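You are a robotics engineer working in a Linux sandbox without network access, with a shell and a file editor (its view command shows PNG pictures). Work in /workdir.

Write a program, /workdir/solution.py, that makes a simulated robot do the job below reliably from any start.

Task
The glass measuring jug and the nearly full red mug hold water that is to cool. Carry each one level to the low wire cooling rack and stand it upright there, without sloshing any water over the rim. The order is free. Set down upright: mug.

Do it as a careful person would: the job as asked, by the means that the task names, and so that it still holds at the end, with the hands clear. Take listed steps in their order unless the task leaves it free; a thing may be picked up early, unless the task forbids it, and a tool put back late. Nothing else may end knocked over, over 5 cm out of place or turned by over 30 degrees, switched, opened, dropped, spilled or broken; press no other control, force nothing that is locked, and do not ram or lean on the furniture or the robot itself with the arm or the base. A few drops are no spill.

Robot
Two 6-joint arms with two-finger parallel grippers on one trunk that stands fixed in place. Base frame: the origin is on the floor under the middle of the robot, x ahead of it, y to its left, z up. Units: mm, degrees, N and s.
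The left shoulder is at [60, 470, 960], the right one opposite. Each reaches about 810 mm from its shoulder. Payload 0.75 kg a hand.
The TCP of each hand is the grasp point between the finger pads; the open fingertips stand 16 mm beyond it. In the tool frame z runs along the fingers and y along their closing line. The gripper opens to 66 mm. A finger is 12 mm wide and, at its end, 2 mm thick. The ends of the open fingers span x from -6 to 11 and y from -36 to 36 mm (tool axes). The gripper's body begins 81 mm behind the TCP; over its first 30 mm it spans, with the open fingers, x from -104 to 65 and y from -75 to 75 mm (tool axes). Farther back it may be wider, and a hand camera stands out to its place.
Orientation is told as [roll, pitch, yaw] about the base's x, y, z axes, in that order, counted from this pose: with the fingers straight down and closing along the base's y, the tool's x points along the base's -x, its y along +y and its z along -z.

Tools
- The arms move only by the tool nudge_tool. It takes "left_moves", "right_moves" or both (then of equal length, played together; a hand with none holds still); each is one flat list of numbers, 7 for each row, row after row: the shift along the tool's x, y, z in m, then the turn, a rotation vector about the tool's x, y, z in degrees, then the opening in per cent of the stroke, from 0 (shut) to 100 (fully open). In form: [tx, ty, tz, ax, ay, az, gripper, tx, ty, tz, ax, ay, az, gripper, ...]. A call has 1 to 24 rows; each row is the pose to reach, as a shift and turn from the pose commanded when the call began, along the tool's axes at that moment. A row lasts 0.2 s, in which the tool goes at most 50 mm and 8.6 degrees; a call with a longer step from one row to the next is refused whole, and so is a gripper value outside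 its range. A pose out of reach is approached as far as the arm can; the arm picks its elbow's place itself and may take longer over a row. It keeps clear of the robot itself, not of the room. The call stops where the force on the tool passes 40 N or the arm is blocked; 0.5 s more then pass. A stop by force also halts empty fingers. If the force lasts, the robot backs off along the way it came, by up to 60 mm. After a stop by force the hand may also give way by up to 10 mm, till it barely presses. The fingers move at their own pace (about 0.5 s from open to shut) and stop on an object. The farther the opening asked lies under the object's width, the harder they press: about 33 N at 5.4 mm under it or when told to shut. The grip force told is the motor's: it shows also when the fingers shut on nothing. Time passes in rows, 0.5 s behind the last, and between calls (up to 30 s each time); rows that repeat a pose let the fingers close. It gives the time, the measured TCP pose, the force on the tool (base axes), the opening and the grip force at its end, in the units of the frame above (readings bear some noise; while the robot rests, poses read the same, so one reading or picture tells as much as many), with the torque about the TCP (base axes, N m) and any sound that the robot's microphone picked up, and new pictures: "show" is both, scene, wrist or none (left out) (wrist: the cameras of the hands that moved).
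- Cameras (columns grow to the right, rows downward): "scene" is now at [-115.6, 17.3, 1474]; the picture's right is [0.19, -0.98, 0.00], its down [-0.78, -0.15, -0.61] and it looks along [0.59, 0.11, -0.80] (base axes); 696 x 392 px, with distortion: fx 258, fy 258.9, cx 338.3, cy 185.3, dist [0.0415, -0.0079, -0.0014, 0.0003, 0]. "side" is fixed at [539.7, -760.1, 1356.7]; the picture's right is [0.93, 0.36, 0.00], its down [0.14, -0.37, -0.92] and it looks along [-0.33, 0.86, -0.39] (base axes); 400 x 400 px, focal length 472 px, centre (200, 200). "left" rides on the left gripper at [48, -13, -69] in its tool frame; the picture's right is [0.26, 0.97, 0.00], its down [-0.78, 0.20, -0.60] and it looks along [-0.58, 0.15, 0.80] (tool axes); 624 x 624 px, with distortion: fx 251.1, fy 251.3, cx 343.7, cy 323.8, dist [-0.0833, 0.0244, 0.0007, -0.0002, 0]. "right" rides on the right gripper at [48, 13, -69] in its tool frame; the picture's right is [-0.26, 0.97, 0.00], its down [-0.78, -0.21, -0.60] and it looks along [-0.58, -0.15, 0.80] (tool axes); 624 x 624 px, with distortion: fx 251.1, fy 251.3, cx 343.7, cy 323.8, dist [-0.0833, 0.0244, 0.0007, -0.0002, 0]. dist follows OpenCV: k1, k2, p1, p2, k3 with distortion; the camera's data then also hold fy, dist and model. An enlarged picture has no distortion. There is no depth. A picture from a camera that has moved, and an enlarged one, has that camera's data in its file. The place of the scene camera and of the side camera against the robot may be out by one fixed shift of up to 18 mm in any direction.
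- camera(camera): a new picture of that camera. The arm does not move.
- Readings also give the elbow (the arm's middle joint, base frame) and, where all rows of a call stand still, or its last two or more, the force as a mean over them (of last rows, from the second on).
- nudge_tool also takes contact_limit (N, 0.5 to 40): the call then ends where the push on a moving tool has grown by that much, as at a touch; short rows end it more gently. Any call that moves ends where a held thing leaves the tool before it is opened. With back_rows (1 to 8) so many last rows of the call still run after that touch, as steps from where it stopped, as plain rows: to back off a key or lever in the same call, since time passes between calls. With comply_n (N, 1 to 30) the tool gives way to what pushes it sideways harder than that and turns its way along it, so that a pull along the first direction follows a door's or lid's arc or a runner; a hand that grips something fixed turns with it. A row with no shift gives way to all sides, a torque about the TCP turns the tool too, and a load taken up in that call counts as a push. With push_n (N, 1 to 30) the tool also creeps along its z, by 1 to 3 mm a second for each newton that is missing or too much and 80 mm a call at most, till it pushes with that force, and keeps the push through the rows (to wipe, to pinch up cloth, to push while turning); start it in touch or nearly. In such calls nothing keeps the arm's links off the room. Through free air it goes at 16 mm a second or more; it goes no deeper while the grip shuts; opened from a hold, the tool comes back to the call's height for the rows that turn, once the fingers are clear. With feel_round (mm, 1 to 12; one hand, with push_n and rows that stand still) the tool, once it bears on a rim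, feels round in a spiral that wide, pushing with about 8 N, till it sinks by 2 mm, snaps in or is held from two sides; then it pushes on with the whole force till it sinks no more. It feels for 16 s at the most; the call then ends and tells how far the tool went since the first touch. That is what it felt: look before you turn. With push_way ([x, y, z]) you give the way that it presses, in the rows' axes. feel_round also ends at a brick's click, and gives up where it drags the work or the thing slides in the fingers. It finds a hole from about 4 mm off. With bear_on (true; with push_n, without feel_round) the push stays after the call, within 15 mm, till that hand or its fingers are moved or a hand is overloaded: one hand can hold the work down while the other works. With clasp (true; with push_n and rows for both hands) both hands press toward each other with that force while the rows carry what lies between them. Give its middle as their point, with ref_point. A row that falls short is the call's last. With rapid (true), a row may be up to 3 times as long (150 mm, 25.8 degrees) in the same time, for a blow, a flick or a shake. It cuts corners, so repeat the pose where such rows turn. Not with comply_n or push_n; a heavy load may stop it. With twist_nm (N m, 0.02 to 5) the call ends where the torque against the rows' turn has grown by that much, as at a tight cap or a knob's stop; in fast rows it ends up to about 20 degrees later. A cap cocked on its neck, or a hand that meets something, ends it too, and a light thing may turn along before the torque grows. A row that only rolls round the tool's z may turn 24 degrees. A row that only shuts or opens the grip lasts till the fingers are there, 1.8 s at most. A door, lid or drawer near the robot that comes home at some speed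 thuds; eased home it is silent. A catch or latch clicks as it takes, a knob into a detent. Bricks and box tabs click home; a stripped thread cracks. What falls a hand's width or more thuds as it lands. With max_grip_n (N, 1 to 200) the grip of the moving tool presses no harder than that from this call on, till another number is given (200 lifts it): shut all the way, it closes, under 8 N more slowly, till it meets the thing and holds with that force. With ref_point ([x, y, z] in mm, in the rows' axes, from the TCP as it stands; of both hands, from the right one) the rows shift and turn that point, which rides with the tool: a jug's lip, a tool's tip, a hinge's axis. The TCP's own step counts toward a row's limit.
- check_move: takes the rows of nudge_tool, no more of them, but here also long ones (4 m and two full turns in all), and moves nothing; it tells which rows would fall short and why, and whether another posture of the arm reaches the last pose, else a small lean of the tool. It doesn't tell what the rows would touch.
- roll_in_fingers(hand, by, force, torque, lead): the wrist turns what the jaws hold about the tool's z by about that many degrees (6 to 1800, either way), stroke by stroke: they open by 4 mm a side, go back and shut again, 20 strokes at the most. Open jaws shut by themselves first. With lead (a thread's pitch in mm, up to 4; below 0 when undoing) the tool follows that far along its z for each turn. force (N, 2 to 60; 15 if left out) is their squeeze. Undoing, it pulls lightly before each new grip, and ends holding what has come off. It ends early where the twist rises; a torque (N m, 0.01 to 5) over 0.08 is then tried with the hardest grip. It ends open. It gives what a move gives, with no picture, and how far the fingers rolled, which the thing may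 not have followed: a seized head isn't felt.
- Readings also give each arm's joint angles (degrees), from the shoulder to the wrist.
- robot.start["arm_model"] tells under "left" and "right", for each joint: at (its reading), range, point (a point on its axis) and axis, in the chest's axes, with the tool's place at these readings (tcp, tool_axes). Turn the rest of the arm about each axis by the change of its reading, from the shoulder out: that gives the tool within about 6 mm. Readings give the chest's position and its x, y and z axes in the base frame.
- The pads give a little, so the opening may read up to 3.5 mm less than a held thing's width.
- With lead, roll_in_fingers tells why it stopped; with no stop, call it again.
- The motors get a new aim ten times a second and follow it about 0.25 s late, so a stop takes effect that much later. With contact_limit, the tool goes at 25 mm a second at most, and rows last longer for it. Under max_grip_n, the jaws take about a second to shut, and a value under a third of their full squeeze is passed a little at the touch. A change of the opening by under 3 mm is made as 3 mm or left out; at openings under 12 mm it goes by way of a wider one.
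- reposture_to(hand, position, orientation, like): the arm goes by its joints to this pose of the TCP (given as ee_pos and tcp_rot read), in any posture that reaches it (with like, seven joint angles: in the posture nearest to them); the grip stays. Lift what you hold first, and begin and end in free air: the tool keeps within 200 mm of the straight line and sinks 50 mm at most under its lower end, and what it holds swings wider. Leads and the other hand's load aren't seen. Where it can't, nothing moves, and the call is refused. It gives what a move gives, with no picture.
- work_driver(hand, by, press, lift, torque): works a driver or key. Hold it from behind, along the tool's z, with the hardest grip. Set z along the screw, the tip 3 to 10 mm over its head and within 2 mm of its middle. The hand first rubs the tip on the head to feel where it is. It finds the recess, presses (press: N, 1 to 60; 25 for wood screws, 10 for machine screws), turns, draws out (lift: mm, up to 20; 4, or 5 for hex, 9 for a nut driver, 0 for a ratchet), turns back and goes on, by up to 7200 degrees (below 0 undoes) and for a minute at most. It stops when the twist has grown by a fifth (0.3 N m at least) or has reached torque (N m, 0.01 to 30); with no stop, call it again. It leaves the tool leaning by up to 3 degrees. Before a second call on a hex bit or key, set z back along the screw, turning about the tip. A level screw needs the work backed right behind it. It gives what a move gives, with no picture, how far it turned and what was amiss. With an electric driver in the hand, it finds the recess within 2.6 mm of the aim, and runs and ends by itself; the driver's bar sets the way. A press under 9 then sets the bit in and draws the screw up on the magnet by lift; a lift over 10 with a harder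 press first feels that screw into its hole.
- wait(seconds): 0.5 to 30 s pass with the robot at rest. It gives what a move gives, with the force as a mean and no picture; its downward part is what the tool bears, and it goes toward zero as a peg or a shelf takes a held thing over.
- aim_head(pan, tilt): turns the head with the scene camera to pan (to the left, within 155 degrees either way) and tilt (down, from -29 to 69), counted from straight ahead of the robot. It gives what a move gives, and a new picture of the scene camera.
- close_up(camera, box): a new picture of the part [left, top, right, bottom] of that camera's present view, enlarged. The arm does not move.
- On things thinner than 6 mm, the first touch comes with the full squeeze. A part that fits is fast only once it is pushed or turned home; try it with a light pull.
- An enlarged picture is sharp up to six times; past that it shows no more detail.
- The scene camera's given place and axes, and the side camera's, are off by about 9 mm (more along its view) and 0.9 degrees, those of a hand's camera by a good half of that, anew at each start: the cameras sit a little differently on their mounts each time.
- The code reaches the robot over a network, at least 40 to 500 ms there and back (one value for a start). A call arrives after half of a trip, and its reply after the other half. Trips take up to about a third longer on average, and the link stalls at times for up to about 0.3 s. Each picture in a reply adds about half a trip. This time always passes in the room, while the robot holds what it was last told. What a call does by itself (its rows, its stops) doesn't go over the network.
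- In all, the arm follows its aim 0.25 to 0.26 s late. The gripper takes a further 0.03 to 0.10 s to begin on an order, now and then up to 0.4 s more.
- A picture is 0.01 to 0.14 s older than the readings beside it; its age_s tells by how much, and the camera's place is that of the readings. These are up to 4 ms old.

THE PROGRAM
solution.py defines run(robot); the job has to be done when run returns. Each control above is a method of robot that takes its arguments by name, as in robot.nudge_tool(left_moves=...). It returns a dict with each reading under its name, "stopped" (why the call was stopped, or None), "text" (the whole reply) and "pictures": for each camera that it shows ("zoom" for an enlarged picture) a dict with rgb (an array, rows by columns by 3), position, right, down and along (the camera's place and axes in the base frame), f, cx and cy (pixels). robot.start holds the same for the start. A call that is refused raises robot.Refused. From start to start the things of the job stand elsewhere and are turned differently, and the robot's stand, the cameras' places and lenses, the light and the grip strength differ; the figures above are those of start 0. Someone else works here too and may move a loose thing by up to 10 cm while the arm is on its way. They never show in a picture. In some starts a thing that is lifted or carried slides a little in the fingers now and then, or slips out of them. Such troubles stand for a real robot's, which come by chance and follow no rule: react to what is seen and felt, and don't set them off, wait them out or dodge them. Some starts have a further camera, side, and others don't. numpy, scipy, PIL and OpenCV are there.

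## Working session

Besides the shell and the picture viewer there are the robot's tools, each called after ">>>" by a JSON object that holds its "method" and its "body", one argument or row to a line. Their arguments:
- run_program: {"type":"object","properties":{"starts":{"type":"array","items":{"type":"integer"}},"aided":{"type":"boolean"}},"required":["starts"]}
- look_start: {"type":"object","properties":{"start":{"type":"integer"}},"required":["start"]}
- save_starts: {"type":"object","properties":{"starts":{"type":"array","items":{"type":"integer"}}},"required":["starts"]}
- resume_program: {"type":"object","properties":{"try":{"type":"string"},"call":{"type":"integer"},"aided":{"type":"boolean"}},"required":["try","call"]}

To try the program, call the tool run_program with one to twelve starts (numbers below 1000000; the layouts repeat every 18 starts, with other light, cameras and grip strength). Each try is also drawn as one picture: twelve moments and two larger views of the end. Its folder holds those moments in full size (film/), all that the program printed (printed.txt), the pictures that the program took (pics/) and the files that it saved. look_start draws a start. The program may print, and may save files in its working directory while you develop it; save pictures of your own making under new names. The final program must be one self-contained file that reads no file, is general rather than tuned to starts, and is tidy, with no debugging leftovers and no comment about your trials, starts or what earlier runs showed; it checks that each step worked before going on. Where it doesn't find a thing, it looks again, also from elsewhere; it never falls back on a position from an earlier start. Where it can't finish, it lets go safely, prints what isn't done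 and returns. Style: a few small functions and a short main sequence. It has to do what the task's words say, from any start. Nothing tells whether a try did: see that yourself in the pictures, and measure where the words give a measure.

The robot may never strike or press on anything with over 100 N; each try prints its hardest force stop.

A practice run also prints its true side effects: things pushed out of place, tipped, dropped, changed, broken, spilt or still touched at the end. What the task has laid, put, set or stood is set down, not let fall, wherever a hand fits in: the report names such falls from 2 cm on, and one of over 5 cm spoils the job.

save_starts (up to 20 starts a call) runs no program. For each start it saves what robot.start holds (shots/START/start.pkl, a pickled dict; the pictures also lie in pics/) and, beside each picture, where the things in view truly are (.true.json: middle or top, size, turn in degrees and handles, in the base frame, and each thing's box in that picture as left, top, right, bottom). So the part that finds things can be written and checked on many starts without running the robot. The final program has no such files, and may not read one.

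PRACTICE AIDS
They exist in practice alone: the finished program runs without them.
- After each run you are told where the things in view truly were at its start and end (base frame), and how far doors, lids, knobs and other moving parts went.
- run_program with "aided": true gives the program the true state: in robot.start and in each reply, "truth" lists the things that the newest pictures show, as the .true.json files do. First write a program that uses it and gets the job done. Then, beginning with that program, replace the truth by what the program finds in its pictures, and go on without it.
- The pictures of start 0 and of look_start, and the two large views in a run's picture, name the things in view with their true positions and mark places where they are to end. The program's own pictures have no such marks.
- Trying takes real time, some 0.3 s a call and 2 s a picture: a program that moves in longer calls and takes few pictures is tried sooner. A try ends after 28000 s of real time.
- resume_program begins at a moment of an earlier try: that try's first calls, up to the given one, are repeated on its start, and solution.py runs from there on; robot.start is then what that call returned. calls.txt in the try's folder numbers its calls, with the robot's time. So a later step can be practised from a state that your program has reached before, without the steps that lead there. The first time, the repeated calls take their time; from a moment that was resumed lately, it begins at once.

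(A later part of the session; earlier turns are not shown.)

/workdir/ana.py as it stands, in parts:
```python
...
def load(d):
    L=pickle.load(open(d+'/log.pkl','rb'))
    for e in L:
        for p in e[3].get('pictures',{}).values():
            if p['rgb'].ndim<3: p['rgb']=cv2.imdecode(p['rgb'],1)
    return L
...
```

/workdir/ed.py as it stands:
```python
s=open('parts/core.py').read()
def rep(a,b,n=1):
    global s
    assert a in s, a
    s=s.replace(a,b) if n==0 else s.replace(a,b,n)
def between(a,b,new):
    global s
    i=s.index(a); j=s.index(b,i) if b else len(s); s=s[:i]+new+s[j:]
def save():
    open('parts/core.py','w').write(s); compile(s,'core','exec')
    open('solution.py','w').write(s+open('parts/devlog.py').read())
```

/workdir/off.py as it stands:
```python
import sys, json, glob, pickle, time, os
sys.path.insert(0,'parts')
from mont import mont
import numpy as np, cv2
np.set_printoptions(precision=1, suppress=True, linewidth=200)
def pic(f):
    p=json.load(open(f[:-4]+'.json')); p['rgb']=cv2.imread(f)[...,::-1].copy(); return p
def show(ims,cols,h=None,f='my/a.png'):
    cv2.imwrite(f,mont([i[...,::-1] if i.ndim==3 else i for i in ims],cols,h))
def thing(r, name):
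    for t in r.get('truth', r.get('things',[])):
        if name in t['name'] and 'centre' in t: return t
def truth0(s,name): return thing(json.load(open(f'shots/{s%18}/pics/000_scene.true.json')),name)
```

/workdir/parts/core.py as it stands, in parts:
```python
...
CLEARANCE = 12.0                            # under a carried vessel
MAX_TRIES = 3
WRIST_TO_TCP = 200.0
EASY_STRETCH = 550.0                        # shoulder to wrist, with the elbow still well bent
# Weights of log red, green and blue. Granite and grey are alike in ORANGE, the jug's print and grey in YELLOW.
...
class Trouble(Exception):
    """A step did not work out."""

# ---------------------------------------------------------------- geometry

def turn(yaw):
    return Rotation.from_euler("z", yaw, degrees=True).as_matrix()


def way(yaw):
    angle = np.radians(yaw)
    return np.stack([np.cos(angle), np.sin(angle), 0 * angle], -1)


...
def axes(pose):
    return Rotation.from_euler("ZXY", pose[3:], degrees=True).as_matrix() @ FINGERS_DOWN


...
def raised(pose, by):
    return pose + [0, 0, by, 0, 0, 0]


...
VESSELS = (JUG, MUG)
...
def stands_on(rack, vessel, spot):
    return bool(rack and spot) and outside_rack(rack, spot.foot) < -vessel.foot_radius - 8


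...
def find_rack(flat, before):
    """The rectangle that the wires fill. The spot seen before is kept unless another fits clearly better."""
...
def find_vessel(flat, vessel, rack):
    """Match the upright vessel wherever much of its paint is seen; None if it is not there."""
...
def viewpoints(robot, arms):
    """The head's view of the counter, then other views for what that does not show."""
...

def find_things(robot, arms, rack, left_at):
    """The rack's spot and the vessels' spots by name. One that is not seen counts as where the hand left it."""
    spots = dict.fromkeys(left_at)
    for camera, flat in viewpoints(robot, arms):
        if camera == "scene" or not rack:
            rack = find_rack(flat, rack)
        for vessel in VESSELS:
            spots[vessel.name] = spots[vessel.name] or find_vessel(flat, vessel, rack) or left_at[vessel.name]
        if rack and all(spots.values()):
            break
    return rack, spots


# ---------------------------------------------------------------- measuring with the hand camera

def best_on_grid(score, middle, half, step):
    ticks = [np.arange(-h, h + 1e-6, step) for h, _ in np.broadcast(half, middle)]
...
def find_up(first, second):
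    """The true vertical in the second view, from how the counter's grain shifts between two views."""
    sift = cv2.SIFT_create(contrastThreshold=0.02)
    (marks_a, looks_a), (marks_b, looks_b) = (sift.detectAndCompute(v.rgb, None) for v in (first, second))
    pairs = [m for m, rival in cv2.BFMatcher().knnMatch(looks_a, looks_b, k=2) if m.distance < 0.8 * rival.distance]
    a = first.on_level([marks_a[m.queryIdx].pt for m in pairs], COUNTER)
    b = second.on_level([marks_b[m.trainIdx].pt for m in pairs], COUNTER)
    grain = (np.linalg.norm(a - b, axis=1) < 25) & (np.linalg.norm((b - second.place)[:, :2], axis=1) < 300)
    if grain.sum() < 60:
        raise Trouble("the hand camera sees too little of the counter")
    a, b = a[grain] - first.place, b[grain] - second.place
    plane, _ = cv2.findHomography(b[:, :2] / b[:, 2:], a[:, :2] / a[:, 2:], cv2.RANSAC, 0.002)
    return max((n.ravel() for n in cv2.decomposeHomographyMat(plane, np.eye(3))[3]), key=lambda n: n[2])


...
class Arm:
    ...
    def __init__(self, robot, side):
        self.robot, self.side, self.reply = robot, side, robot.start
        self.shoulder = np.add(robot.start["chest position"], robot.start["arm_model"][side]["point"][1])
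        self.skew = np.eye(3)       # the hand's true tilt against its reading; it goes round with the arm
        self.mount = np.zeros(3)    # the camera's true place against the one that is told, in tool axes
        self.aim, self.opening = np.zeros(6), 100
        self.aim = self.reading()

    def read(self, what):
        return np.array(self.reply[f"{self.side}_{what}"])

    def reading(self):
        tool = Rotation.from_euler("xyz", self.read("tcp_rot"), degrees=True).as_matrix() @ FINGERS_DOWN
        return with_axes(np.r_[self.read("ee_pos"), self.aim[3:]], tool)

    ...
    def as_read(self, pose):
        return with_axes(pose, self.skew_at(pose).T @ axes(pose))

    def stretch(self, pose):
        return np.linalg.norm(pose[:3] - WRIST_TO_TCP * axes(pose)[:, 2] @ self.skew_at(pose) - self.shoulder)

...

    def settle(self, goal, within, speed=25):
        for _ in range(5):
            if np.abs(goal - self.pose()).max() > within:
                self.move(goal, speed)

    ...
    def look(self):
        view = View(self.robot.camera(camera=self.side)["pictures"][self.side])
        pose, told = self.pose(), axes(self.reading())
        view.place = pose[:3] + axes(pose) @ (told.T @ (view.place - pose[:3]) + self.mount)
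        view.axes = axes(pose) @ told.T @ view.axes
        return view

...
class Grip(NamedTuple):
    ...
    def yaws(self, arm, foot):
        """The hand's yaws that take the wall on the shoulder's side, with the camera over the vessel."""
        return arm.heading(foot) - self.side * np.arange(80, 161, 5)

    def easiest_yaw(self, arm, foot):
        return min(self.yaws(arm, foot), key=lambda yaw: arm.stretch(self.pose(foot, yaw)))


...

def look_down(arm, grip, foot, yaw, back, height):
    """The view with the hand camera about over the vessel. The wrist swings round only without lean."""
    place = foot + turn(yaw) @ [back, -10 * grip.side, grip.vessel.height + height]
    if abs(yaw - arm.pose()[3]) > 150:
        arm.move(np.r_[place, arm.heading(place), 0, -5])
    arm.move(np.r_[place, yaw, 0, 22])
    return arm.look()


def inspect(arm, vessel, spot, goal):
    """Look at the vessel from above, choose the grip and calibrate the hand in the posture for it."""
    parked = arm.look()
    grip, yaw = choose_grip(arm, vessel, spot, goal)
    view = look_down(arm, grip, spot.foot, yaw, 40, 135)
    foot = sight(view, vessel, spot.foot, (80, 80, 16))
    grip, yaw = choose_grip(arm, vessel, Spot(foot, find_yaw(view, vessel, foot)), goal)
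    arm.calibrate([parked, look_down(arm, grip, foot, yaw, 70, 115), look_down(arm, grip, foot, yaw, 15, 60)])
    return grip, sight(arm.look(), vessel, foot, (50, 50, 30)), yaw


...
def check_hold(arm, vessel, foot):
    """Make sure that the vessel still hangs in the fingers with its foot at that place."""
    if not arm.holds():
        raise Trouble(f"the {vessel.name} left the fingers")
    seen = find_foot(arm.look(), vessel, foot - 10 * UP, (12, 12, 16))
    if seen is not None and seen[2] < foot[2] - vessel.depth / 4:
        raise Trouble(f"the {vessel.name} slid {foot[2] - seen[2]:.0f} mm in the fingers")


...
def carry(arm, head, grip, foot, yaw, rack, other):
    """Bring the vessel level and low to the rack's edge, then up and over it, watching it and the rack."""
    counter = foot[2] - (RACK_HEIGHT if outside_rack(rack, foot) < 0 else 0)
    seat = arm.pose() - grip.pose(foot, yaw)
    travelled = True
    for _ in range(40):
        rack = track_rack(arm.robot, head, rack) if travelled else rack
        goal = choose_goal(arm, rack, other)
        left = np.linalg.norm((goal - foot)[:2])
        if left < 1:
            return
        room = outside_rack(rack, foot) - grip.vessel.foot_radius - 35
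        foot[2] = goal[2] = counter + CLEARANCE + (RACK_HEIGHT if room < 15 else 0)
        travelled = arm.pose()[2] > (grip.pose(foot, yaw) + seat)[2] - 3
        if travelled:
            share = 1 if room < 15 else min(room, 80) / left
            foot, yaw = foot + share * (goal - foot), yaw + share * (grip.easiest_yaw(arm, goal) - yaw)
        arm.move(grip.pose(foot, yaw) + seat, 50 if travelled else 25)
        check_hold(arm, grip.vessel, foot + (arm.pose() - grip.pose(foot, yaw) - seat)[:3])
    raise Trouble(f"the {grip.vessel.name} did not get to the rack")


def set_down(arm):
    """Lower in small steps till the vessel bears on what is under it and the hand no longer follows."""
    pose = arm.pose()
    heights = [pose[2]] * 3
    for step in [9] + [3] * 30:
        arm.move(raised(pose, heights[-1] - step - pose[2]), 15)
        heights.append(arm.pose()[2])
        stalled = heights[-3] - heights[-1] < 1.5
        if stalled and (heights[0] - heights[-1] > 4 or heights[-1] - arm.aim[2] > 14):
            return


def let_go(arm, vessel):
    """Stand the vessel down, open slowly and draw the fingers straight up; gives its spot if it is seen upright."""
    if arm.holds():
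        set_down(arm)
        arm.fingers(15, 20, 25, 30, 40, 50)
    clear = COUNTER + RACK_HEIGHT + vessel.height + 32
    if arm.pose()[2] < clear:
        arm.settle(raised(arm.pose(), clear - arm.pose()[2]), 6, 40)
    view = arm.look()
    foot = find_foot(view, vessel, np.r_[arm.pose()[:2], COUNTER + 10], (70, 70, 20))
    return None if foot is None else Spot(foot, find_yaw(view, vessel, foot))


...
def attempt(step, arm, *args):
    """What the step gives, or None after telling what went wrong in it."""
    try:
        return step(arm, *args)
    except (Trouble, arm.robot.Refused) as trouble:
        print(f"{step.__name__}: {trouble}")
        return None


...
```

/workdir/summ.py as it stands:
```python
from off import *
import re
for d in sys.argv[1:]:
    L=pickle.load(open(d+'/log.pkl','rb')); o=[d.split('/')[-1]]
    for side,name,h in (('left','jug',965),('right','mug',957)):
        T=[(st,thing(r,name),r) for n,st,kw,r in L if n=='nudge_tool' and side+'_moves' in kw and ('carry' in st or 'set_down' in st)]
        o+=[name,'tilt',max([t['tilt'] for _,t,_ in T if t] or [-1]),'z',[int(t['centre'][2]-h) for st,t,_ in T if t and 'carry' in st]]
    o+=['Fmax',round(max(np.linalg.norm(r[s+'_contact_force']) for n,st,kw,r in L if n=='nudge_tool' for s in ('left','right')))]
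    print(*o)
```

```bash
cd /workdir && cp parts/core.py parts/core_v12.py && python3 - <<'E'
from ed import *
rep('''WRIST_TO_TCP = 200.0
''','''LINK, WRIST_TO_TCP = 303.0, 200.0           # upper arm and forearm are about equally long
FRICTION = np.array([0.8, 0.36])            # by which shoulder and elbow trail their command
''')
rep("MAX_TRIES = 3","MAX_TRIES = 6")
rep("< -vessel.foot_radius - 8","< -vessel.foot_radius")
rep('''        self.aim, self.opening = np.zeros(6), 100
''','''        self.aim, self.lead, self.opening = np.zeros(6), np.zeros(2), 100
''')
between("    def stretch(self, pose):","    def settle(",'''    def wrist(self, pose):
        return pose[:3] - WRIST_TO_TCP * axes(pose)[:, 2]

    def stretch(self, pose):
        return np.linalg.norm(self.wrist(self.as_read(pose)) - self.shoulder)

    def joints(self, aim):
        """How far the upper arm is raised, and the forearm against it."""
        reach = self.wrist(aim) - self.shoulder
        bend = np.arccos(min(1, np.linalg.norm(reach) / (2 * LINK)))
        return np.degrees([np.arcsin(reach[2] / np.linalg.norm(reach)) + bend, -2 * bend])

    def holds(self):
        return self.opening == 0 and self.read("finger_gap") > 1.5

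    def advance(self, aim):
        """The pose to command for this next aim: shoulder and elbow go ahead by what friction holds back."""
        self.lead = np.clip(self.lead + 10 * (self.joints(aim) - self.joints(self.aim)), -FRICTION, FRICTION)
        self.aim = aim
        heading = self.heading(self.wrist(aim))
        upper_arm, at_shoulder, at_elbow = Rotation.from_rotvec(
            np.outer([self.joints(aim)[0], *self.lead], way(heading - 90)), degrees=True).as_matrix()
        elbow = upper_arm @ way(heading) * LINK
        tcp = self.shoulder + at_shoulder @ (elbow + at_elbow @ (aim[:3] - self.shoulder - elbow))
        return tcp, at_shoulder @ at_elbow @ axes(aim)

    def play(self, aims, openings):
        for i in range(0, len(aims), 24):
            origin, frame = self.advance(self.aim)
            rows = [[*(tcp - origin) @ frame / 1000, *Rotation.from_matrix(frame.T @ tool).as_rotvec(degrees=True), gap]
                    for (tcp, tool), gap in zip(map(self.advance, aims[i:i + 24]), openings[i:i + 24])]
            self.reply = self.robot.nudge_tool(**{f"{self.side}_moves": np.ravel(rows).tolist()})
            self.opening = rows[-1][-1]
            if self.reply["stopped"] or "out of reach" in self.reply["text"]:
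                self.aim, self.lead = self.reading(), np.zeros(2)
                raise Trouble(self.reply["stopped"] or f"the {self.side} hand fell short")

    def move(self, goal, speed=120):
        """Go straight to a pose, easing in and out. The tilt goes round with the yaw only under a load."""
        change = self.as_read(goal) - self.reading()
        seconds = max(np.linalg.norm(change[:3]), 5 * np.linalg.norm(change[3:])) / speed
        ease = (1 - np.cos(np.linspace(0, np.pi, int(seconds / 0.2) + 3))) / 2
        aims = self.aim + np.outer(ease, change)
        if not self.holds():
            spin = np.exp(1j * np.radians(aims[:, 3]))
            tilt = np.interp(ease, (0, 1), (aims[:, 4:] @ [1, 1j] * spin)[[0, -1]]) / spin
            aims[:, 4:] = np.c_[tilt.real, tilt.imag]
        self.play(aims[1:], [self.opening] * len(aims))

''')
between("def look_down(","def inspect(",'''def look_down(arm, grip, foot, yaw, back, height):
    """The view with the hand camera about over the vessel, the hand rolled outward as the reach demands."""
    place = foot + turn(yaw) @ [back, -10 * grip.side, grip.vessel.height + height]
    poses = (np.r_[place, yaw, grip.side * roll, 22] for roll in range(4, 41, 4))
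    arm.move(min(poses, key=lambda pose: max(arm.stretch(pose), EASY_STRETCH)))
    return arm.look()


''')
rep("np.arange(80, 161, 5)","np.arange(80, 151, 5)")
rep("vessel.depth / 4","vessel.depth / 6")
between("def find_things(","# ------",'''def find_things(robot, arms, rack, left_at):
    """The rack's spot and the vessels' spots by name. Each counts as where the hand left it unless seen elsewhere."""
    spots = dict(left_at)
    for camera, flat in viewpoints(robot, arms):
        if camera == "scene" or not rack:
            rack = find_rack(flat, rack)
        for vessel in VESSELS:
            known, seen = spots[vessel.name], find_vessel(flat, vessel, rack)
            if not known or (seen and np.linalg.norm(seen.foot - known.foot) > 70):
                spots[vessel.name] = seen
        if rack and all(spots.values()):
            break
    return rack, spots


''')
rep('''    (marks_a, looks_a), (marks_b, looks_b) = (sift.detectAndCompute(v.rgb, None) for v in (first, second))
    pairs = [m for m, rival in cv2.BFMatcher().knnMatch(looks_a, looks_b, k=2) if m.distance < 0.8 * rival.distance]
''','''    (marks_a, looks_a), (marks_b, looks_b) = (sift.detectAndCompute(v.rgb, None) for v in (first, second))
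    pairs = [m for m, rival in cv2.BFMatcher().knnMatch(looks_a, looks_b, k=2) if m.distance < 0.8 * rival.distance]
''')
rep("except (Trouble, arm.robot.Refused) as trouble","except (Trouble, arm.robot.Refused, cv2.error) as trouble")
rep('''        if left < 1:
            return
''','''        if left < 1:
            return
        if arm.stretch(raised(grip.pose(goal, grip.easiest_yaw(arm, goal)), 30)) > 2 * LINK - 12:
            raise Trouble(f"the rack is out of reach with this grip on the {grip.vessel.name}")
''')
between("def set_down(","def let_go(",'''def set_down(arm):
    """Lower in small steps till the vessel bears on what is under it and the hand no longer follows."""
    pose = arm.pose()
    heights = [pose[2]]
    while len(heights) < 4 or heights[-4] - heights[-1] > 2:
        arm.move(raised(pose, heights[-1] - 3 - pose[2]), 15)
        heights.append(arm.pose()[2])


''')
save()
E
grep -n "def on_level" -A5 parts/core.py
```

```text
145:    def on_level(self, pixels, z):
146-        flat = cv2.undistortPoints(np.float64(pixels).reshape(-1, 1, 2), self.lens, self.dist)[:, 0]
147-        rays = np.c_[flat, np.ones(len(flat))] @ self.axes.T
148-        return self.place + rays * (z - self.place[2]) / rays[:, 2:]
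149-
150-    def tint(self, weights):
```

>>> {"method": "run_program", "body": {
  "starts": [5,7,9,14,15,17],
  "aided": true
}}

```text
start 5: the program ran to its end; ended at 159 s after 108 calls; force stops 0; side effects: none; picture: runs/013_start5/film.png
truly, at the start (base frame, mm): glass measuring jug middle [429.0, 334.0, 965.0], turned 162.0 degrees; cooling rack top [392.0, 9.0, 928.0], turned -95.0 degrees; mug middle [449.0, -438.0, 957.0], turned -159.0 degrees; cooling rack middle [392.0, 9.0, 919.0], turned -95.0 degrees
truly, at the end (base frame, mm): glass measuring jug middle [379.0, 137.0, 983.0], turned 172.0 degrees; cooling rack top [392.0, 9.0, 928.0], turned -95.0 degrees; mug middle [339.0, -85.0, 975.0], turned -77.0 degrees; clear bowl cover middle [710.0, 541.0, 1142.0], turned -90.0 degrees; near left burner knob middle [621.0, -669.0, 926.0], turned to 0.0 degrees (shut 0.0, open 200.0); stand mixer speed dial middle [655.0, 762.0, 1080.0], turned to 0.0 degrees (shut 0.0, open 180.0); stand mixer whisk middle [710.0, 547.0, 1314.0], turned to 0.0 degrees (shut 0.0, open 360.0); milk pan middle [710.0, -465.0, 973.0], turned 45.0 degrees; steel mixer bowl middle [718.0, 516.0, 1029.0], turned -71.0 degrees
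truly, parts that move: stand mixer speed dial turns from 0 (shut) to 180 (open) degrees: 0 at the start, 0 to 0 on the way, 0 at the end; stand mixer whisk turns from 0 (shut) to 360 (open) degrees: 0 at the start, 0 to 0 on the way, 0 at the end; near left burner knob turns from 0 (shut) to 200 (open) degrees: 0 at the start, 0 to 0 on the way, 0 at the end; near right burner knob turns from 0 (shut) to 200 (open) degrees: 0 at the start, 0 to 0 on the way, 0 at the end

start 7: the program ran to its end; ended at 148 s after 105 calls; force stops 0; side effects: none; picture: runs/013_start7/film.png
truly, at the start (base frame, mm): glass measuring jug middle [458.0, 317.0, 965.0], turned 63.0 degrees; cooling rack top [453.0, -72.0, 928.0], turned -99.0 degrees; mug middle [523.0, -404.0, 957.0], turned 74.0 degrees; cooling rack middle [453.0, -72.0, 919.0], turned -99.0 degrees; stand mixer plug middle [640.0, 828.0, 1090.0], turned 0.0 degrees; stand mixer speed dial middle [705.0, 662.0, 1080.0], turned to 0.0 degrees (shut 0.0, open 180.0)
truly, at the end (base frame, mm): glass measuring jug middle [430.0, 23.0, 983.0], turned 65.0 degrees; cooling rack top [453.0, -72.0, 928.0], turned -99.0 degrees; mug middle [402.0, -146.0, 975.0], turned 83.0 degrees; stand mixer speed dial middle [705.0, 662.0, 1080.0], turned to 0.0 degrees (shut 0.0, open 180.0); stand mixer plug middle [640.0, 828.0, 1090.0], turned 0.0 degrees
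truly, parts that move: stand mixer speed dial turns from 0 (shut) to 180 (open) degrees: 0 at the start, 0 to 0 on the way, 0 at the end; stand mixer whisk turns from 0 (shut) to 360 (open) degrees: 0 at the start, 0 to 0 on the way, 0 at the end; stand mixer head turns from 0 (shut) to 58 (open) degrees: 58 at the start, 58 to 58 on the way, 58 at the end; near left burner knob turns from 0 (shut) to 200 (open) degrees: 0 at the start, 0 to 0 on the way, 0 at the end; near right burner knob turns from 0 (shut) to 200 (open) degrees: 0 at the start, 0 to 0 on the way, 0 at the end

start 9: the program ran to its end; ended at 210 s after 135 calls; force stops 0; side effects: none; picture: runs/013_start9/film.png
truly, at the start (base frame, mm): glass measuring jug middle [432.0, 469.0, 965.0], turned 163.0 degrees; cooling rack top [445.0, 116.0, 928.0], turned 97.0 degrees; mug middle [521.0, -227.0, 957.0], turned -16.0 degrees; cooling rack middle [445.0, 116.0, 919.0], turned 97.0 degrees
truly, at the end (base frame, mm): glass measuring jug middle [391.0, 179.0, 983.0], turned 87.0 degrees; cooling rack top [445.0, 116.0, 928.0], turned 97.0 degrees; mug middle [425.0, -8.0, 975.0], turned -3.0 degrees
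truly, parts that move: near left burner knob turns from 0 (shut) to 200 (open) degrees: 0 at the start, 0 to 0 on the way, 0 at the end; stand mixer whisk turns from 0 (shut) to 360 (open) degrees: 0 at the start, 0 to 0 on the way, 0 at the end
transfer: the jug slid 18 mm in the fingers
transfer: the jug slid 7 mm in the fingers
transfer: the mug slid 5 mm in the fingers

start 14: the program ran to its end; ended at 478 s after 276 calls; force stops 0; side effects: something was spilt; picture: runs/013_start14/film.png
truly, at the start (base frame, mm): glass measuring jug middle [437.0, 417.0, 965.0], turned 34.0 degrees; cooling rack top [450.0, 50.0, 928.0], turned -90.0 degrees; mug middle [388.0, -315.0, 957.0], turned -174.0 degrees; cooling rack middle [450.0, 50.0, 919.0], turned -90.0 degrees
truly, at the end (base frame, mm): glass measuring jug middle [371.0, 161.0, 983.0], turned 34.0 degrees; cooling rack top [450.0, 50.0, 928.0], turned -90.0 degrees; mug middle [373.0, -37.0, 975.0], turned 170.0 degrees
truly, parts that move: stand mixer whisk turns from 0 (shut) to 360 (open) degrees: 0 at the start, 0 to 0 on the way, 0 at the end; stand mixer speed dial turns from 0 (shut) to 180 (open) degrees: 0 at the start, 0 to 0 on the way, 0 at the end; near left burner knob turns from 0 (shut) to 200 (open) degrees: 0 at the start, 0 to 0 on the way, 0 at the end
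transfer: stopped in row 2 (right hand): the held thing left the tool; the commanded pose is now the measured one
transfer: the mug slid 3 mm in the fingers
transfer: stopped in row 7 (right hand): the held thing left the tool; the commanded pose is now the measured one
transfer: stopped in row 7 (right hand): the held thing left the tool; the commanded pose is now the measured one
transfer: stopped in row 14 (right hand): the held thing left the tool; the commanded pose is now the measured one

start 15: the program ran to its end; ended at 135 s after 104 calls; force stops 0; side effects: none; picture: runs/013_start15/film.png
truly, at the start (base frame, mm): glass measuring jug middle [457.0, 381.0, 965.0], turned -123.0 degrees; cooling rack top [450.0, 50.0, 928.0], turned -90.0 degrees; mug middle [417.0, -279.0, 957.0], turned -69.0 degrees; cooling rack middle [450.0, 50.0, 919.0], turned -90.0 degrees
truly, at the end (base frame, mm): glass measuring jug middle [417.0, 176.0, 983.0], turned -122.0 degrees; cooling rack top [450.0, 50.0, 928.0], turned -90.0 degrees; mug middle [417.0, -71.0, 975.0], turned -69.0 degrees
truly, parts that move: near left burner knob turns from 0 (shut) to 200 (open) degrees: 0 at the start, 0 to 0 on the way, 0 at the end; stand mixer whisk turns from 0 (shut) to 360 (open) degrees: 0 at the start, 0 to 0 on the way, 0 at the end

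start 17: the program ran to its end; ended at 164 s after 98 calls; force stops 0; side effects: none; picture: runs/013_start17/film.png
truly, at the start (base frame, mm): glass measuring jug middle [550.0, 345.0, 965.0], turned -111.0 degrees; cooling rack top [468.0, -15.0, 928.0], turned -92.0 degrees; mug middle [455.0, -329.0, 957.0], turned 27.0 degrees; cooling rack middle [468.0, -15.0, 919.0], turned -92.0 degrees
truly, at the end (base frame, mm): glass measuring jug middle [425.0, 132.0, 983.0], turned -106.0 degrees; cooling rack top [468.0, -15.0, 928.0], turned -92.0 degrees; mug middle [413.0, -71.0, 975.0], turned 84.0 degrees
truly, parts that move: stand mixer whisk turns from 0 (shut) to 360 (open) degrees: 0 at the start, 0 to 0 on the way, 0 at the end; stand mixer speed dial turns from 0 (shut) to 180 (open) degrees: 0 at the start, 0 to 0 on the way, 0 at the end; stand mixer head turns from 0 (shut) to 58 (open) degrees: 58 at the start, 58 to 58 on the way, 58 at the end
```

```bash
cd /workdir && python3 summ.py runs/013_*; grep -n " r \|choose\|fit_out" runs/013_start14/notes.txt | awk 'NR>20' | grep -v "park\|look_down" | cut -c1-230 | head -150
```

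```text
013_start14 jug tilt 3 z [9, 10, 13, 16, 32, 36] mug tilt 3 z [9, 0, 9, 11, 12, 12, 24, 0, 0, 7, 11, 14, 27, 29, 18, 31, 27] Fmax 27
013_start15 jug tilt 4 z [5, 10, 13, 16, 30, 35] mug tilt 1 z [7, 10, 15, 27, 29, 32] Fmax 27
013_start17 jug tilt 3 z [4, 8, 2, 26, 34] mug tilt 1 z [4, 11, 15, 29, 28] Fmax 30
013_start5 jug tilt 2 z [7, 10, 14, 29, 32] mug tilt 1 z [7, 12, 10, 14, 13, 28, 26] Fmax 23
013_start7 jug tilt 2 z [4, 8, 12, 16, 11, 31, 24] mug tilt 2 z [7, 13, 8, 29, 38] Fmax 30
013_start9 jug tilt 5 z [6, 11, 3, 9, 11, 13, 33, 27, 26] mug tilt 2 z [5, 11, 16, 28, 26] Fmax 26
60:    fit_outline [ 398.6 -306.2  901.8] d [ 11.6 -17.   -8.2] c 0.94
62:    choose_grip -1 lean 16 yaw 176 goal [387.8 -40.8 928. ] stretch 379 530
65:    fit_outline [ -1.   -1.8 -10.8] d [ -1.   -1.8 -10.8] c 0.91
67:    fit_outline [ 403.4 -313.4  914. ] d [ 4.8 -7.2 12.2] c 0.97
68:#66 118s r pinch>settle>move [ 399.4 -349.7 1042.7] j [ -10  106   67 -154] |F| 12 Fz -6 gap 65.9  [ 388. -315.  957.] -174.0 tilt 0
69:    fit_outline [ 406.  -313.4  915.4] d [2.6 0.  1.4] c 0.81
70:#68 120s r pinch>settle>move [ 398.9 -351.8 1020.1] j [  -9  109   64 -154] |F| 7 Fz 7 gap 65.9  [ 388. -315.  957.] -174.0 tilt 0
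71:    fit_outline [ 405.8 -313.4  914.8] d [-0.2  0.  -0.6] c 0.78
72:#70 123s r pinch>settle>move [ 399.4 -349.2 1009.4] j [  -8  111   61 -154] |F| 7 Fz 7 gap 65.9  [ 388. -315.  957.] -174.0 tilt 0
73:#71 126s r transfer>pinch>fingers [ 399.4 -349.3 1007.6] j [  -8  111   61 -154] |F| 5 Fz 5 gap 5.0  [ 391. -313.  958.] -178.0 tilt 1
74:    fit_outline [ 408.4 -313.6  915.4] d [ 2.6 -0.2  0.6] c 0.64
76:#74 129s r transfer>carry>move [ 399.8 -349.5 1015.9] j [  -8  109   63 -154] |F| 14 Fz -14 gap 5.0  [ 391. -314.  966.] -178.0 tilt 0
77:    fit_outline [ 408.8 -313.8  923.1] d [0.  0.  9.4] c 0.63
78:#76 131s r transfer>carry>move [ 400.6 -349.5 1024.6] j [  -9  109   63 -154] |F| 4 Fz 2 gap 0.0 stopped in row 2 (right hand): the held thing left the tool; the commanded pose is now the measured one [ 392. -318.  957.] -178.0
79:#77 133s r let_go>settle>move [ 401.3 -349.8 1055.2] j [ -10  103   69 -154] |F| 8 Fz -8 gap 0.0  [ 392. -318.  957.] -178.0 tilt 0
80:    fit_outline [ 409.3 -316.4  914.6] d [ 8.  33.4 -5.4] c 0.61
88:    choose_grip -1 lean 16 yaw 174 goal [387.8 -40.8 928. ] stretch 390 530
91:    fit_outline [ 408.1 -315.2  910.4] d [-1.2  1.2 -4.2] c 0.84
93:    choose_grip -1 lean 16 yaw 174 goal [387.8 -40.8 928. ] stretch 387 530
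96:    fit_outline [-0.2 -0.2  0.6] d [-0.2 -0.2  0.6] c 0.90
98:    fit_outline [ 407.7 -316.8  913.8] d [-0.4 -1.6  3.4] c 0.96
99:#96 172s r pinch>settle>move [ 403.5 -353.4 1045. ] j [  -9  105   67 -153] |F| 13 Fz -7 gap 65.9  [ 392. -318.  957.] -178.0 tilt 0
100:    fit_outline [ 409.3 -317.   914.6] d [ 1.6 -0.2  0.8] c 0.80
101:#98 174s r pinch>settle>move [ 400.8 -355.3 1019.6] j [  -9  109   63 -153] |F| 7 Fz 7 gap 65.9  [ 392. -318.  957.] -178.0 tilt 0
102:    fit_outline [ 409.5 -317.4  914. ] d [ 0.2 -0.4 -0.6] c 0.77
103:#100 177s r pinch>settle>move [ 401.9 -354.  1006.7] j [  -8  111   61 -153] |F| 6 Fz 5 gap 65.9  [ 392. -318.  957.] -178.0 tilt 0
104:#101 180s r transfer>pinch>fingers [ 401.6 -353.5 1005.1] j [  -8  111   60 -152] |F| 5 Fz 5 gap 4.3  [ 394. -317.  958.] 178.0 tilt 1
105:    fit_outline [ 411.7 -318.   914.2] d [ 2.2 -0.6  0.2] c 0.62
107:#104 182s r transfer>carry>move [ 402.4 -353.4 1014. ] j [  -8  110   63 -152] |F| 15 Fz -15 gap 4.3  [ 394. -317.  966.] 178.0 tilt 0
108:    fit_outline [ 411.9 -318.1  922.9] d [-0.6 -0.2  9.8] c 0.62
109:#106 184s r transfer>carry>move [ 402.  -353.6 1015.3] j [  -8  109   63 -152] |F| 15 Fz -9 gap 4.3  [ 394. -317.  968.] 179.0 tilt 0
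110:    fit_outline [ 411.7 -318.3  924.8] d [-0.4 -0.2 10.4] c 0.62
111:#108 188s r transfer>carry>move [ 396.7 -275.9 1017.1] j [  -3  104   63 -145] |F| 18 Fz -11 gap 4.7  [ 387. -240.  969.] -176.0 tilt 1
112:    fit_outline [ 403.  -239.3  926.4] d [-0.4  0.6 10.2] c 0.63
114:#111 191s r transfer>carry>move [ 398.3 -245.  1017.3] j [   0   99   65 -143] |F| 19 Fz -11 gap 4.7  [ 387. -210.  969.] -174.0 tilt 1
115:    fit_outline [ 404.1 -207.9  926.6] d [ 0.4  1.  10.2] c 0.62
117:#114 194s r transfer>carry>move [ 397.  -244.8 1030.5] j [   0   97   68 -143] |F| 15 Fz -15 gap 4.0  [ 384. -208.  981.] -178.0 tilt 3
118:    fit_outline [ 401.8 -208.5  936.2] d [-0.6  0.2  6.6] c 0.60
119:#116 196s r let_go>set_down>move [ 396.5 -245.2 1027.2] j [   0   97   68 -143] |F| 16 Fz -0 gap 4.0  [ 383. -209.  977.] -178.0 tilt 3
120:#117 197s r let_go>set_down>move [ 396.6 -245.  1027. ] j [   0   98   68 -143] |F| 2 Fz -0 gap 4.0  [ 383. -209.  977.] -178.0 tilt 3
121:#118 198s r let_go>set_down>move [ 397.  -244.8 1025.3] j [   0   98   67 -143] |F| 5 Fz 2 gap 4.0  [ 384. -208.  975.] -178.0 tilt 2
122:#119 200s r let_go>set_down>move [ 398.  -245.6 1023. ] j [   0   98   67 -143] |F| 2 Fz 0 gap 4.0  [ 385. -209.  973.] -178.0 tilt 2
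123:#120 201s r let_go>set_down>move [ 397.  -245.  1020.3] j [   0   98   66 -143] |F| 3 Fz 2 gap 4.0  [ 384. -209.  971.] -178.0 tilt 3
124:#121 202s r let_go>set_down>move [ 396.1 -244.2 1017.5] j [   0   99   66 -143] |F| 2 Fz 1 gap 4.0  [ 383. -208.  968.] -178.0 tilt 3
125:#122 204s r let_go>set_down>move [ 396.1 -243.9 1015.4] j [   0   99   65 -143] |F| 3 Fz 2 gap 4.0  [ 383. -208.  965.] -178.0 tilt 2
126:#123 205s r let_go>set_down>move [ 396.9 -245.  1012.3] j [   0  100   65 -143] |F| 3 Fz 2 gap 4.0  [ 383. -208.  962.] -178.0 tilt 3
127:#124 207s r let_go>set_down>move [ 397.5 -245.3 1009.3] j [   0  100   64 -143] |F| 3 Fz 3 gap 4.0  [ 384. -209.  960.] -178.0 tilt 2
128:#125 208s r let_go>set_down>move [ 398.2 -245.4 1009. ] j [   0  100   64 -143] |F| 9 Fz 9 gap 4.0  [ 385. -209.  959.] -178.0 tilt 2
129:#126 209s r let_go>set_down>move [ 398.  -245.8 1008.6] j [   0  101   63 -143] |F| 15 Fz 14 gap 4.0  [ 385. -209.  959.] -178.0 tilt 2
130:#127 211s r let_go>set_down>move [ 397.8 -245.7 1008.5] j [   0  101   64 -143] |F| 12 Fz 5 gap 4.0  [ 385. -209.  959.] -178.0 tilt 2
131:#128 213s r attempt>let_go>fingers [ 396.9 -242.5 1003. ] j [   0  101   63 -142] |F| 7 Fz 6 gap 32.8  [ 383. -208.  957.] -178.0 tilt 0
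132:#129 215s r let_go>settle>move [ 397.5 -242.  1055. ] j [   0   92   73 -143] |F| 8 Fz -8 gap 32.8  [ 383. -208.  957.] -178.0 tilt 0
133:    fit_outline [ 399.9 -207.6  913.8] d [ 2.4 34.4 -6.2] c 0.78
141:    choose_grip -1 lean 16 yaw 188 goal [387.8 -40.8 928. ] stretch 428 529
144:    fit_outline [ 398.7 -206.2  911.6] d [-1.2  1.4 -2.2] c 0.89
146:    choose_grip -1 lean 16 yaw 188 goal [387.8 -40.8 928. ] stretch 426 529
149:    fit_outline [ 0.   0.  -0.8] d [ 0.   0.  -0.8] c 0.90
151:    fit_outline [ 399.7 -208.2  915. ] d [ 1.  -2.   3.4] c 0.97
152:#148 255s r pinch>settle>move [ 402.6 -243.6 1046.2] j [  -1   95   68 -152] |F| 14 Fz -6 gap 65.9  [ 383. -208.  957.] -178.0 tilt 0
153:    fit_outline [ 400.5 -207.6  914.8] d [ 0.8  0.6 -0.2] c 0.80
154:#150 258s r pinch>settle>move [ 402.6 -245.8 1020.1] j [   0   99   65 -153] |F| 7 Fz 6 gap 65.9  [ 383. -208.  957.] -178.0 tilt 0
155:    fit_outline [ 401.1 -207.8  915.2] d [ 0.6 -0.2  0.4] c 0.79
156:#152 260s r pinch>settle>move [ 403.8 -246.1 1008.6] j [   0  100   62 -153] |F| 7 Fz 7 gap 65.9  [ 383. -208.  957.] -178.0 tilt 0
157:#153 261s r pinch>settle>move [ 403.9 -245.4 1006.7] j [   0  101   62 -152] |F| 16 Fz 4 gap 65.9  [ 383. -208.  957.] -178.0 tilt 0
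158:#154 262s r pinch>settle>move [ 403.2 -244.1 1009.6] j [   0  101   62 -152] |F| 8 Fz -4 gap 65.9  [ 383. -208.  957.] -178.0 tilt 0
159:#155 265s r transfer>pinch>fingers [ 404.  -243.9 1011.5] j [   0  101   62 -152] |F| 6 Fz 0 gap 5.8  [ 388. -204.  958.] 175.0 tilt 0
160:    fit_outline [ 405.7 -206.4  915.2] d [4.6 1.4 0. ] c 0.64
162:#158 269s r transfer>carry>move [ 403.9 -243.5 1038.6] j [   0   96   67 -152] |F| 4 Fz 2 gap 0.0 stopped in row 7 (right hand): the held thing left the tool; the commanded pose is now the measured one [ 389. -218.  957.] 176.
163:#159 271s r let_go>settle>move [ 404.7 -243.6 1052.3] j [   0   94   70 -152] |F| 8 Fz -8 gap 0.0  [ 389. -218.  957.] 176.0 tilt 0
164:    fit_outline [ 405.9 -219.4  915.4] d [ 1.2 24.2 -4.6] c 0.61
172:    choose_grip -1 lean 16 yaw 186 goal [387.8 -40.8 928. ] stretch 427 529
175:    fit_outline [ 404.3 -219.4  915.4] d [-1.6  0.   0. ] c 0.93
177:    choose_grip -1 lean 16 yaw 186 goal [387.8 -40.8 928. ] stretch 426 529
180:    fit_outline [ 0.  -0.2  0.2] d [ 0.  -0.2  0.2] c 0.87
182:    fit_outline [ 404.5 -219.6  914.8] d [ 0.2 -0.2 -0.6] c 0.96
183:#178 311s r pinch>settle>move [ 407.5 -255.7 1046.6] j [  -1   96   68 -152] |F| 14 Fz -7 gap 65.9  [ 389. -218.  957.] 176.0 tilt 0
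184:    fit_outline [ 405.7 -219.4  915.4] d [1.2 0.2 0.6] c 0.81
185:#180 313s r pinch>settle>move [ 406.3 -258.  1019.2] j [   0  100   64 -152] |F| 7 Fz 6 gap 65.9  [ 389. -218.  957.] 176.0 tilt 0
186:    fit_outline [ 406.3 -219.6  915.2] d [ 0.6 -0.2 -0.2] c 0.80
187:#182 315s r pinch>settle>move [ 407.9 -257.3 1009.5] j [   0  101   63 -152] |F| 7 Fz 7 gap 65.9  [ 389. -218.  957.] 176.0 tilt 0
188:#183 318s r transfer>pinch>fingers [ 407.6 -256.7 1007.2] j [   0  101   62 -152] |F| 5 Fz 5 gap 5.0  [ 394. -214.  958.] 168.0 tilt 2
189:    fit_outline [ 410.7 -219.4  916.4] d [4.4 0.2 1.2] c 0.60
191:#186 322s r transfer>carry>move [ 408.4 -256.8 1037.1] j [   0   96   68 -152] |F| 5 Fz 4 gap 0.0 stopped in row 7 (right hand): the held thing left the tool; the commanded pose is now the measured one [ 395. -222.  957.] 169.
192:#187 324s r let_go>settle>move [ 409.1 -256.6 1051.8] j [   0   94   71 -152] |F| 8 Fz -8 gap 0.0  [ 395. -222.  957.] 169.0 tilt 0
193:    fit_outline [ 411.3 -225.2  915. ] d [ 2.2 31.4 -5. ] c 0.62
201:    choose_grip -1 lean 16 yaw 185 goal [387.8 -40.8 928. ] stretch 428 529
204:    fit_outline [ 409.7 -224.2  912.8] d [-1.6  1.  -2.2] c 0.90
206:    choose_grip -1 lean 16 yaw 185 goal [387.8 -40.8 928. ] stretch 426 529
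209:    fit_outline [0.2 0.2 0. ] d [0.2 0.2 0. ] c 0.83
211:    fit_outline [ 409.1 -226.8  914.6] d [-0.6 -2.6  1.8] c 0.96
212:#206 364s r pinch>settle>move [ 410.7 -262.3 1044.5] j [  -1   96   68 -152] |F| 9 Fz -4 gap 65.9  [ 395. -222.  957.] 169.0 tilt 0
213:    fit_outline [ 410.7 -226.4  915.4] d [1.6 0.4 0.8] c 0.82
214:#208 366s r pinch>settle>move [ 410.8 -264.8 1021.5] j [  -1  100   64 -152] |F| 8 Fz 8 gap 65.9  [ 395. -222.  957.] 169.0 tilt 0
215:    fit_outline [ 411.1 -226.4  914.8] d [ 0.4  0.  -0.6] c 0.79
216:#210 368s r pinch>settle>move [ 410.8 -265.1 1008.3] j [   0  102   61 -152] |F| 6 Fz 6 gap 65.9  [ 395. -222.  957.] 169.0 tilt 0
217:#211 369s r pinch>settle>move [ 412.8 -263.6 1008. ] j [   0  102   61 -152] |F| 14 Fz -4 gap 65.9  [ 395. -222.  957.] 169.0 tilt 0
218:#212 370s r pinch>settle>move [ 410.9 -263.2 1007. ] j [   0  102   61 -152] |F| 16 Fz 3 gap 65.9  [ 395. -222.  957.] 169.0 tilt 0
219:#213 372s r pinch>settle>move [ 411.5 -262.9 1008.2] j [   0  102   61 -152] |F| 8 Fz -8 gap 65.9  [ 395. -222.  957.] 169.0 tilt 0
220:#214 375s r transfer>pinch>fingers [ 412.5 -262.3 1010.5] j [   0  102   61 -152] |F| 5 Fz 0 gap 4.3  [ 399. -218.  958.] 163.0 tilt 1
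221:    fit_outline [ 415.1 -225.6  916. ] d [4.  0.8 1.2] c 0.62
223:#217 378s r transfer>carry>move [ 410.7 -263.7 1016.5] j [   0  101   63 -152] |F| 14 Fz -13 gap 4.3  [ 397. -220.  964.] 162.0 tilt 0
224:    fit_outline [ 413.5 -226.2  920.6] d [0.2 0.8 8.6] c 0.62
225:#219 380s r transfer>carry>move [ 412.8 -262.1 1020.9] j [  -1  100   63 -152] |F| 14 Fz -14 gap 4.3  [ 400. -219.  968.] 163.0 tilt 1
226:    fit_outline [ 415.6 -225.   926. ] d [0.2 0.4 9.6] c 0.62
227:#221 381s r transfer>carry>move [ 410.9 -246.4 1023.6] j [   0   98   63 -151] |F| 19 Fz -12 gap 4.3  [ 398. -203.  971.] 163.0 tilt 1
228:    fit_outline [ 413.1 -209.3  928.7] d [0.  0.4 9.6] c 0.64
230:#224 384s r transfer>carry>move [ 411.5 -246.1 1037.2] j [   0   96   66 -151] |F| 14 Fz -14 gap 4.3  [ 399. -203.  984.] 163.0 tilt 1
231:    fit_outline [ 414.1 -209.2  942.3] d [0.4 0.2 9.6] c 0.63
232:#226 386s r transfer>carry>move [ 411.  -246.6 1039.3] j [   0   96   67 -151] |F| 14 Fz -13 gap 4.3  [ 398. -203.  986.] 163.0 tilt 1
233:    fit_outline [ 413.  -209.3  944.4] d [-0.2  0.6  9.6] c 0.63
234:#228 391s r transfer>carry>move [ 395.8 -114.8 1048.4] j [  13   76   72 -140] |F| 7 Fz 4 gap 0.0 stopped in row 14 (right hand): the held thing left the tool; the commanded pose is now the measured one [ 388. -114.  975.] 167
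235:#229 392s r let_go>settle>move [ 396.2 -114.8 1053.7] j [  13   75   73 -140] |F| 15 Fz -8 gap 0.0  [ 388. -114.  975.] 167.0 tilt 0
236:    fit_outline [ 404.2 -118.6  932.8] d [ 8.  -3.8 12.8] c 0.64
244:    choose_grip -1 lean 16 yaw 191 goal [387.8 -40.8 928. ] stretch 487 526
247:    fit_outline [ 401.8 -118.8  930.6] d [-2.4 -0.2 -2.2] c 0.90
249:    choose_grip -1 lean 16 yaw 186 goal [387.8 -40.8 928. ] stretch 484 526
252:    fit_outline [0.  0.2 0.6] d [0.  0.2 0.6] c 0.84
254:    fit_outline [ 404.4 -119.4  931.8] d [ 2.6 -0.6  1.2] c 0.95
255:#248 433s r pinch>settle>move [ 406.9 -153.7 1063.1] j [  11   76   77 -140] |F| 19 Fz -8 gap 65.9  [ 388. -114.  975.] 167.0 tilt 0
256:    fit_outline [ 405.  -118.8  932.4] d [0.6 0.6 0.6] c 0.82
257:#250 435s r pinch>settle>move [ 404.5 -157.  1034. ] j [  11   81   73 -140] |F| 14 Fz 6 gap 65.9  [ 388. -114.  975.] 167.0 tilt 0
258:    fit_outline [ 404.8 -119.2  932. ] d [-0.2 -0.4 -0.4] c 0.80
259:#252 437s r pinch>settle>move [ 404.8 -156.6 1026.3] j [  11   83   71 -140] |F| 16 Fz 5 gap 65.9  [ 388. -114.  975.] 167.0 tilt 0
260:#253 440s r transfer>pinch>fingers [ 405.2 -156.9 1024.3] j [  11   83   70 -140] |F| 15 Fz 2 gap 4.3  [ 391. -113.  976.] 163.0 tilt 1
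261:    fit_outline [ 407.  -120.2  932.6] d [ 2.2 -1.   0.6] c 0.61
263:#256 443s r transfer>carry>move [ 406.  -157.1 1036. ] j [  11   81   73 -140] |F| 16 Fz -13 gap 4.3  [ 392. -113.  988.] 163.0 tilt 1
264:    fit_outline [ 408.2 -120.6  944.7] d [ 0.4 -0.2 10.4] c 0.62
265:#258 446s r transfer>carry>move [ 392.   -78.6 1032.4] j [  21   66   78 -140] |F| 27 Fz -15 gap 4.3  [373. -37. 984.] 170.0 tilt 0
266:    fit_outline [389.2 -41.5 939.9] d [-0.2  0.8  9.2] c 0.61
268:#261 449s r let_go>set_down>move [ 390.8  -78.3 1031.1] j [  21   66   78 -140] |F| 4 Fz 2 gap 4.3  [372. -37. 982.] 170.0 tilt 0
269:#262 451s r let_go>set_down>move [ 391.   -77.5 1028.6] j [  21   67   77 -140] |F| 9 Fz 1 gap 4.3  [372. -36. 980.] 170.0 tilt 0
270:#263 452s r let_go>set_down>move [ 391.4  -78.4 1024.7] j [  21   68   76 -140] |F| 22 Fz 5 gap 4.3  [372. -37. 976.] 170.0 tilt 0
271:#264 453s r let_go>set_down>move [ 391.5  -78.4 1024.6] j [  21   68   76 -140] |F| 21 Fz 6 gap 4.3  [372. -37. 976.] 170.0 tilt 0
272:#265 455s r let_go>set_down>move [ 391.8  -78.3 1024.4] j [  21   69   75 -140] |F| 19 Fz 14 gap 4.3  [372. -37. 975.] 170.0 tilt 0
273:#266 456s r let_go>set_down>move [ 392.3  -78.3 1024.4] j [  21   69   75 -140] |F| 11 Fz 1 gap 4.3  [373. -37. 976.] 170.0 tilt 0
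274:#267 459s r attempt>let_go>fingers [ 394.   -78.6 1021.7] j [  21   68   75 -139] |F| 10 Fz -2 gap 33.5  [373. -37. 975.] 170.0 tilt 0
275:#268 461s r let_go>settle>move [ 394.5  -78.2 1055.1] j [  22   61   81 -139] |F| 22 Fz -9 gap 33.5  [373. -37. 975.] 170.0 tilt 0
276:    fit_outline [389.3 -41.4 932.2] d [-5.2 36.8 12.2] c 0.76
```

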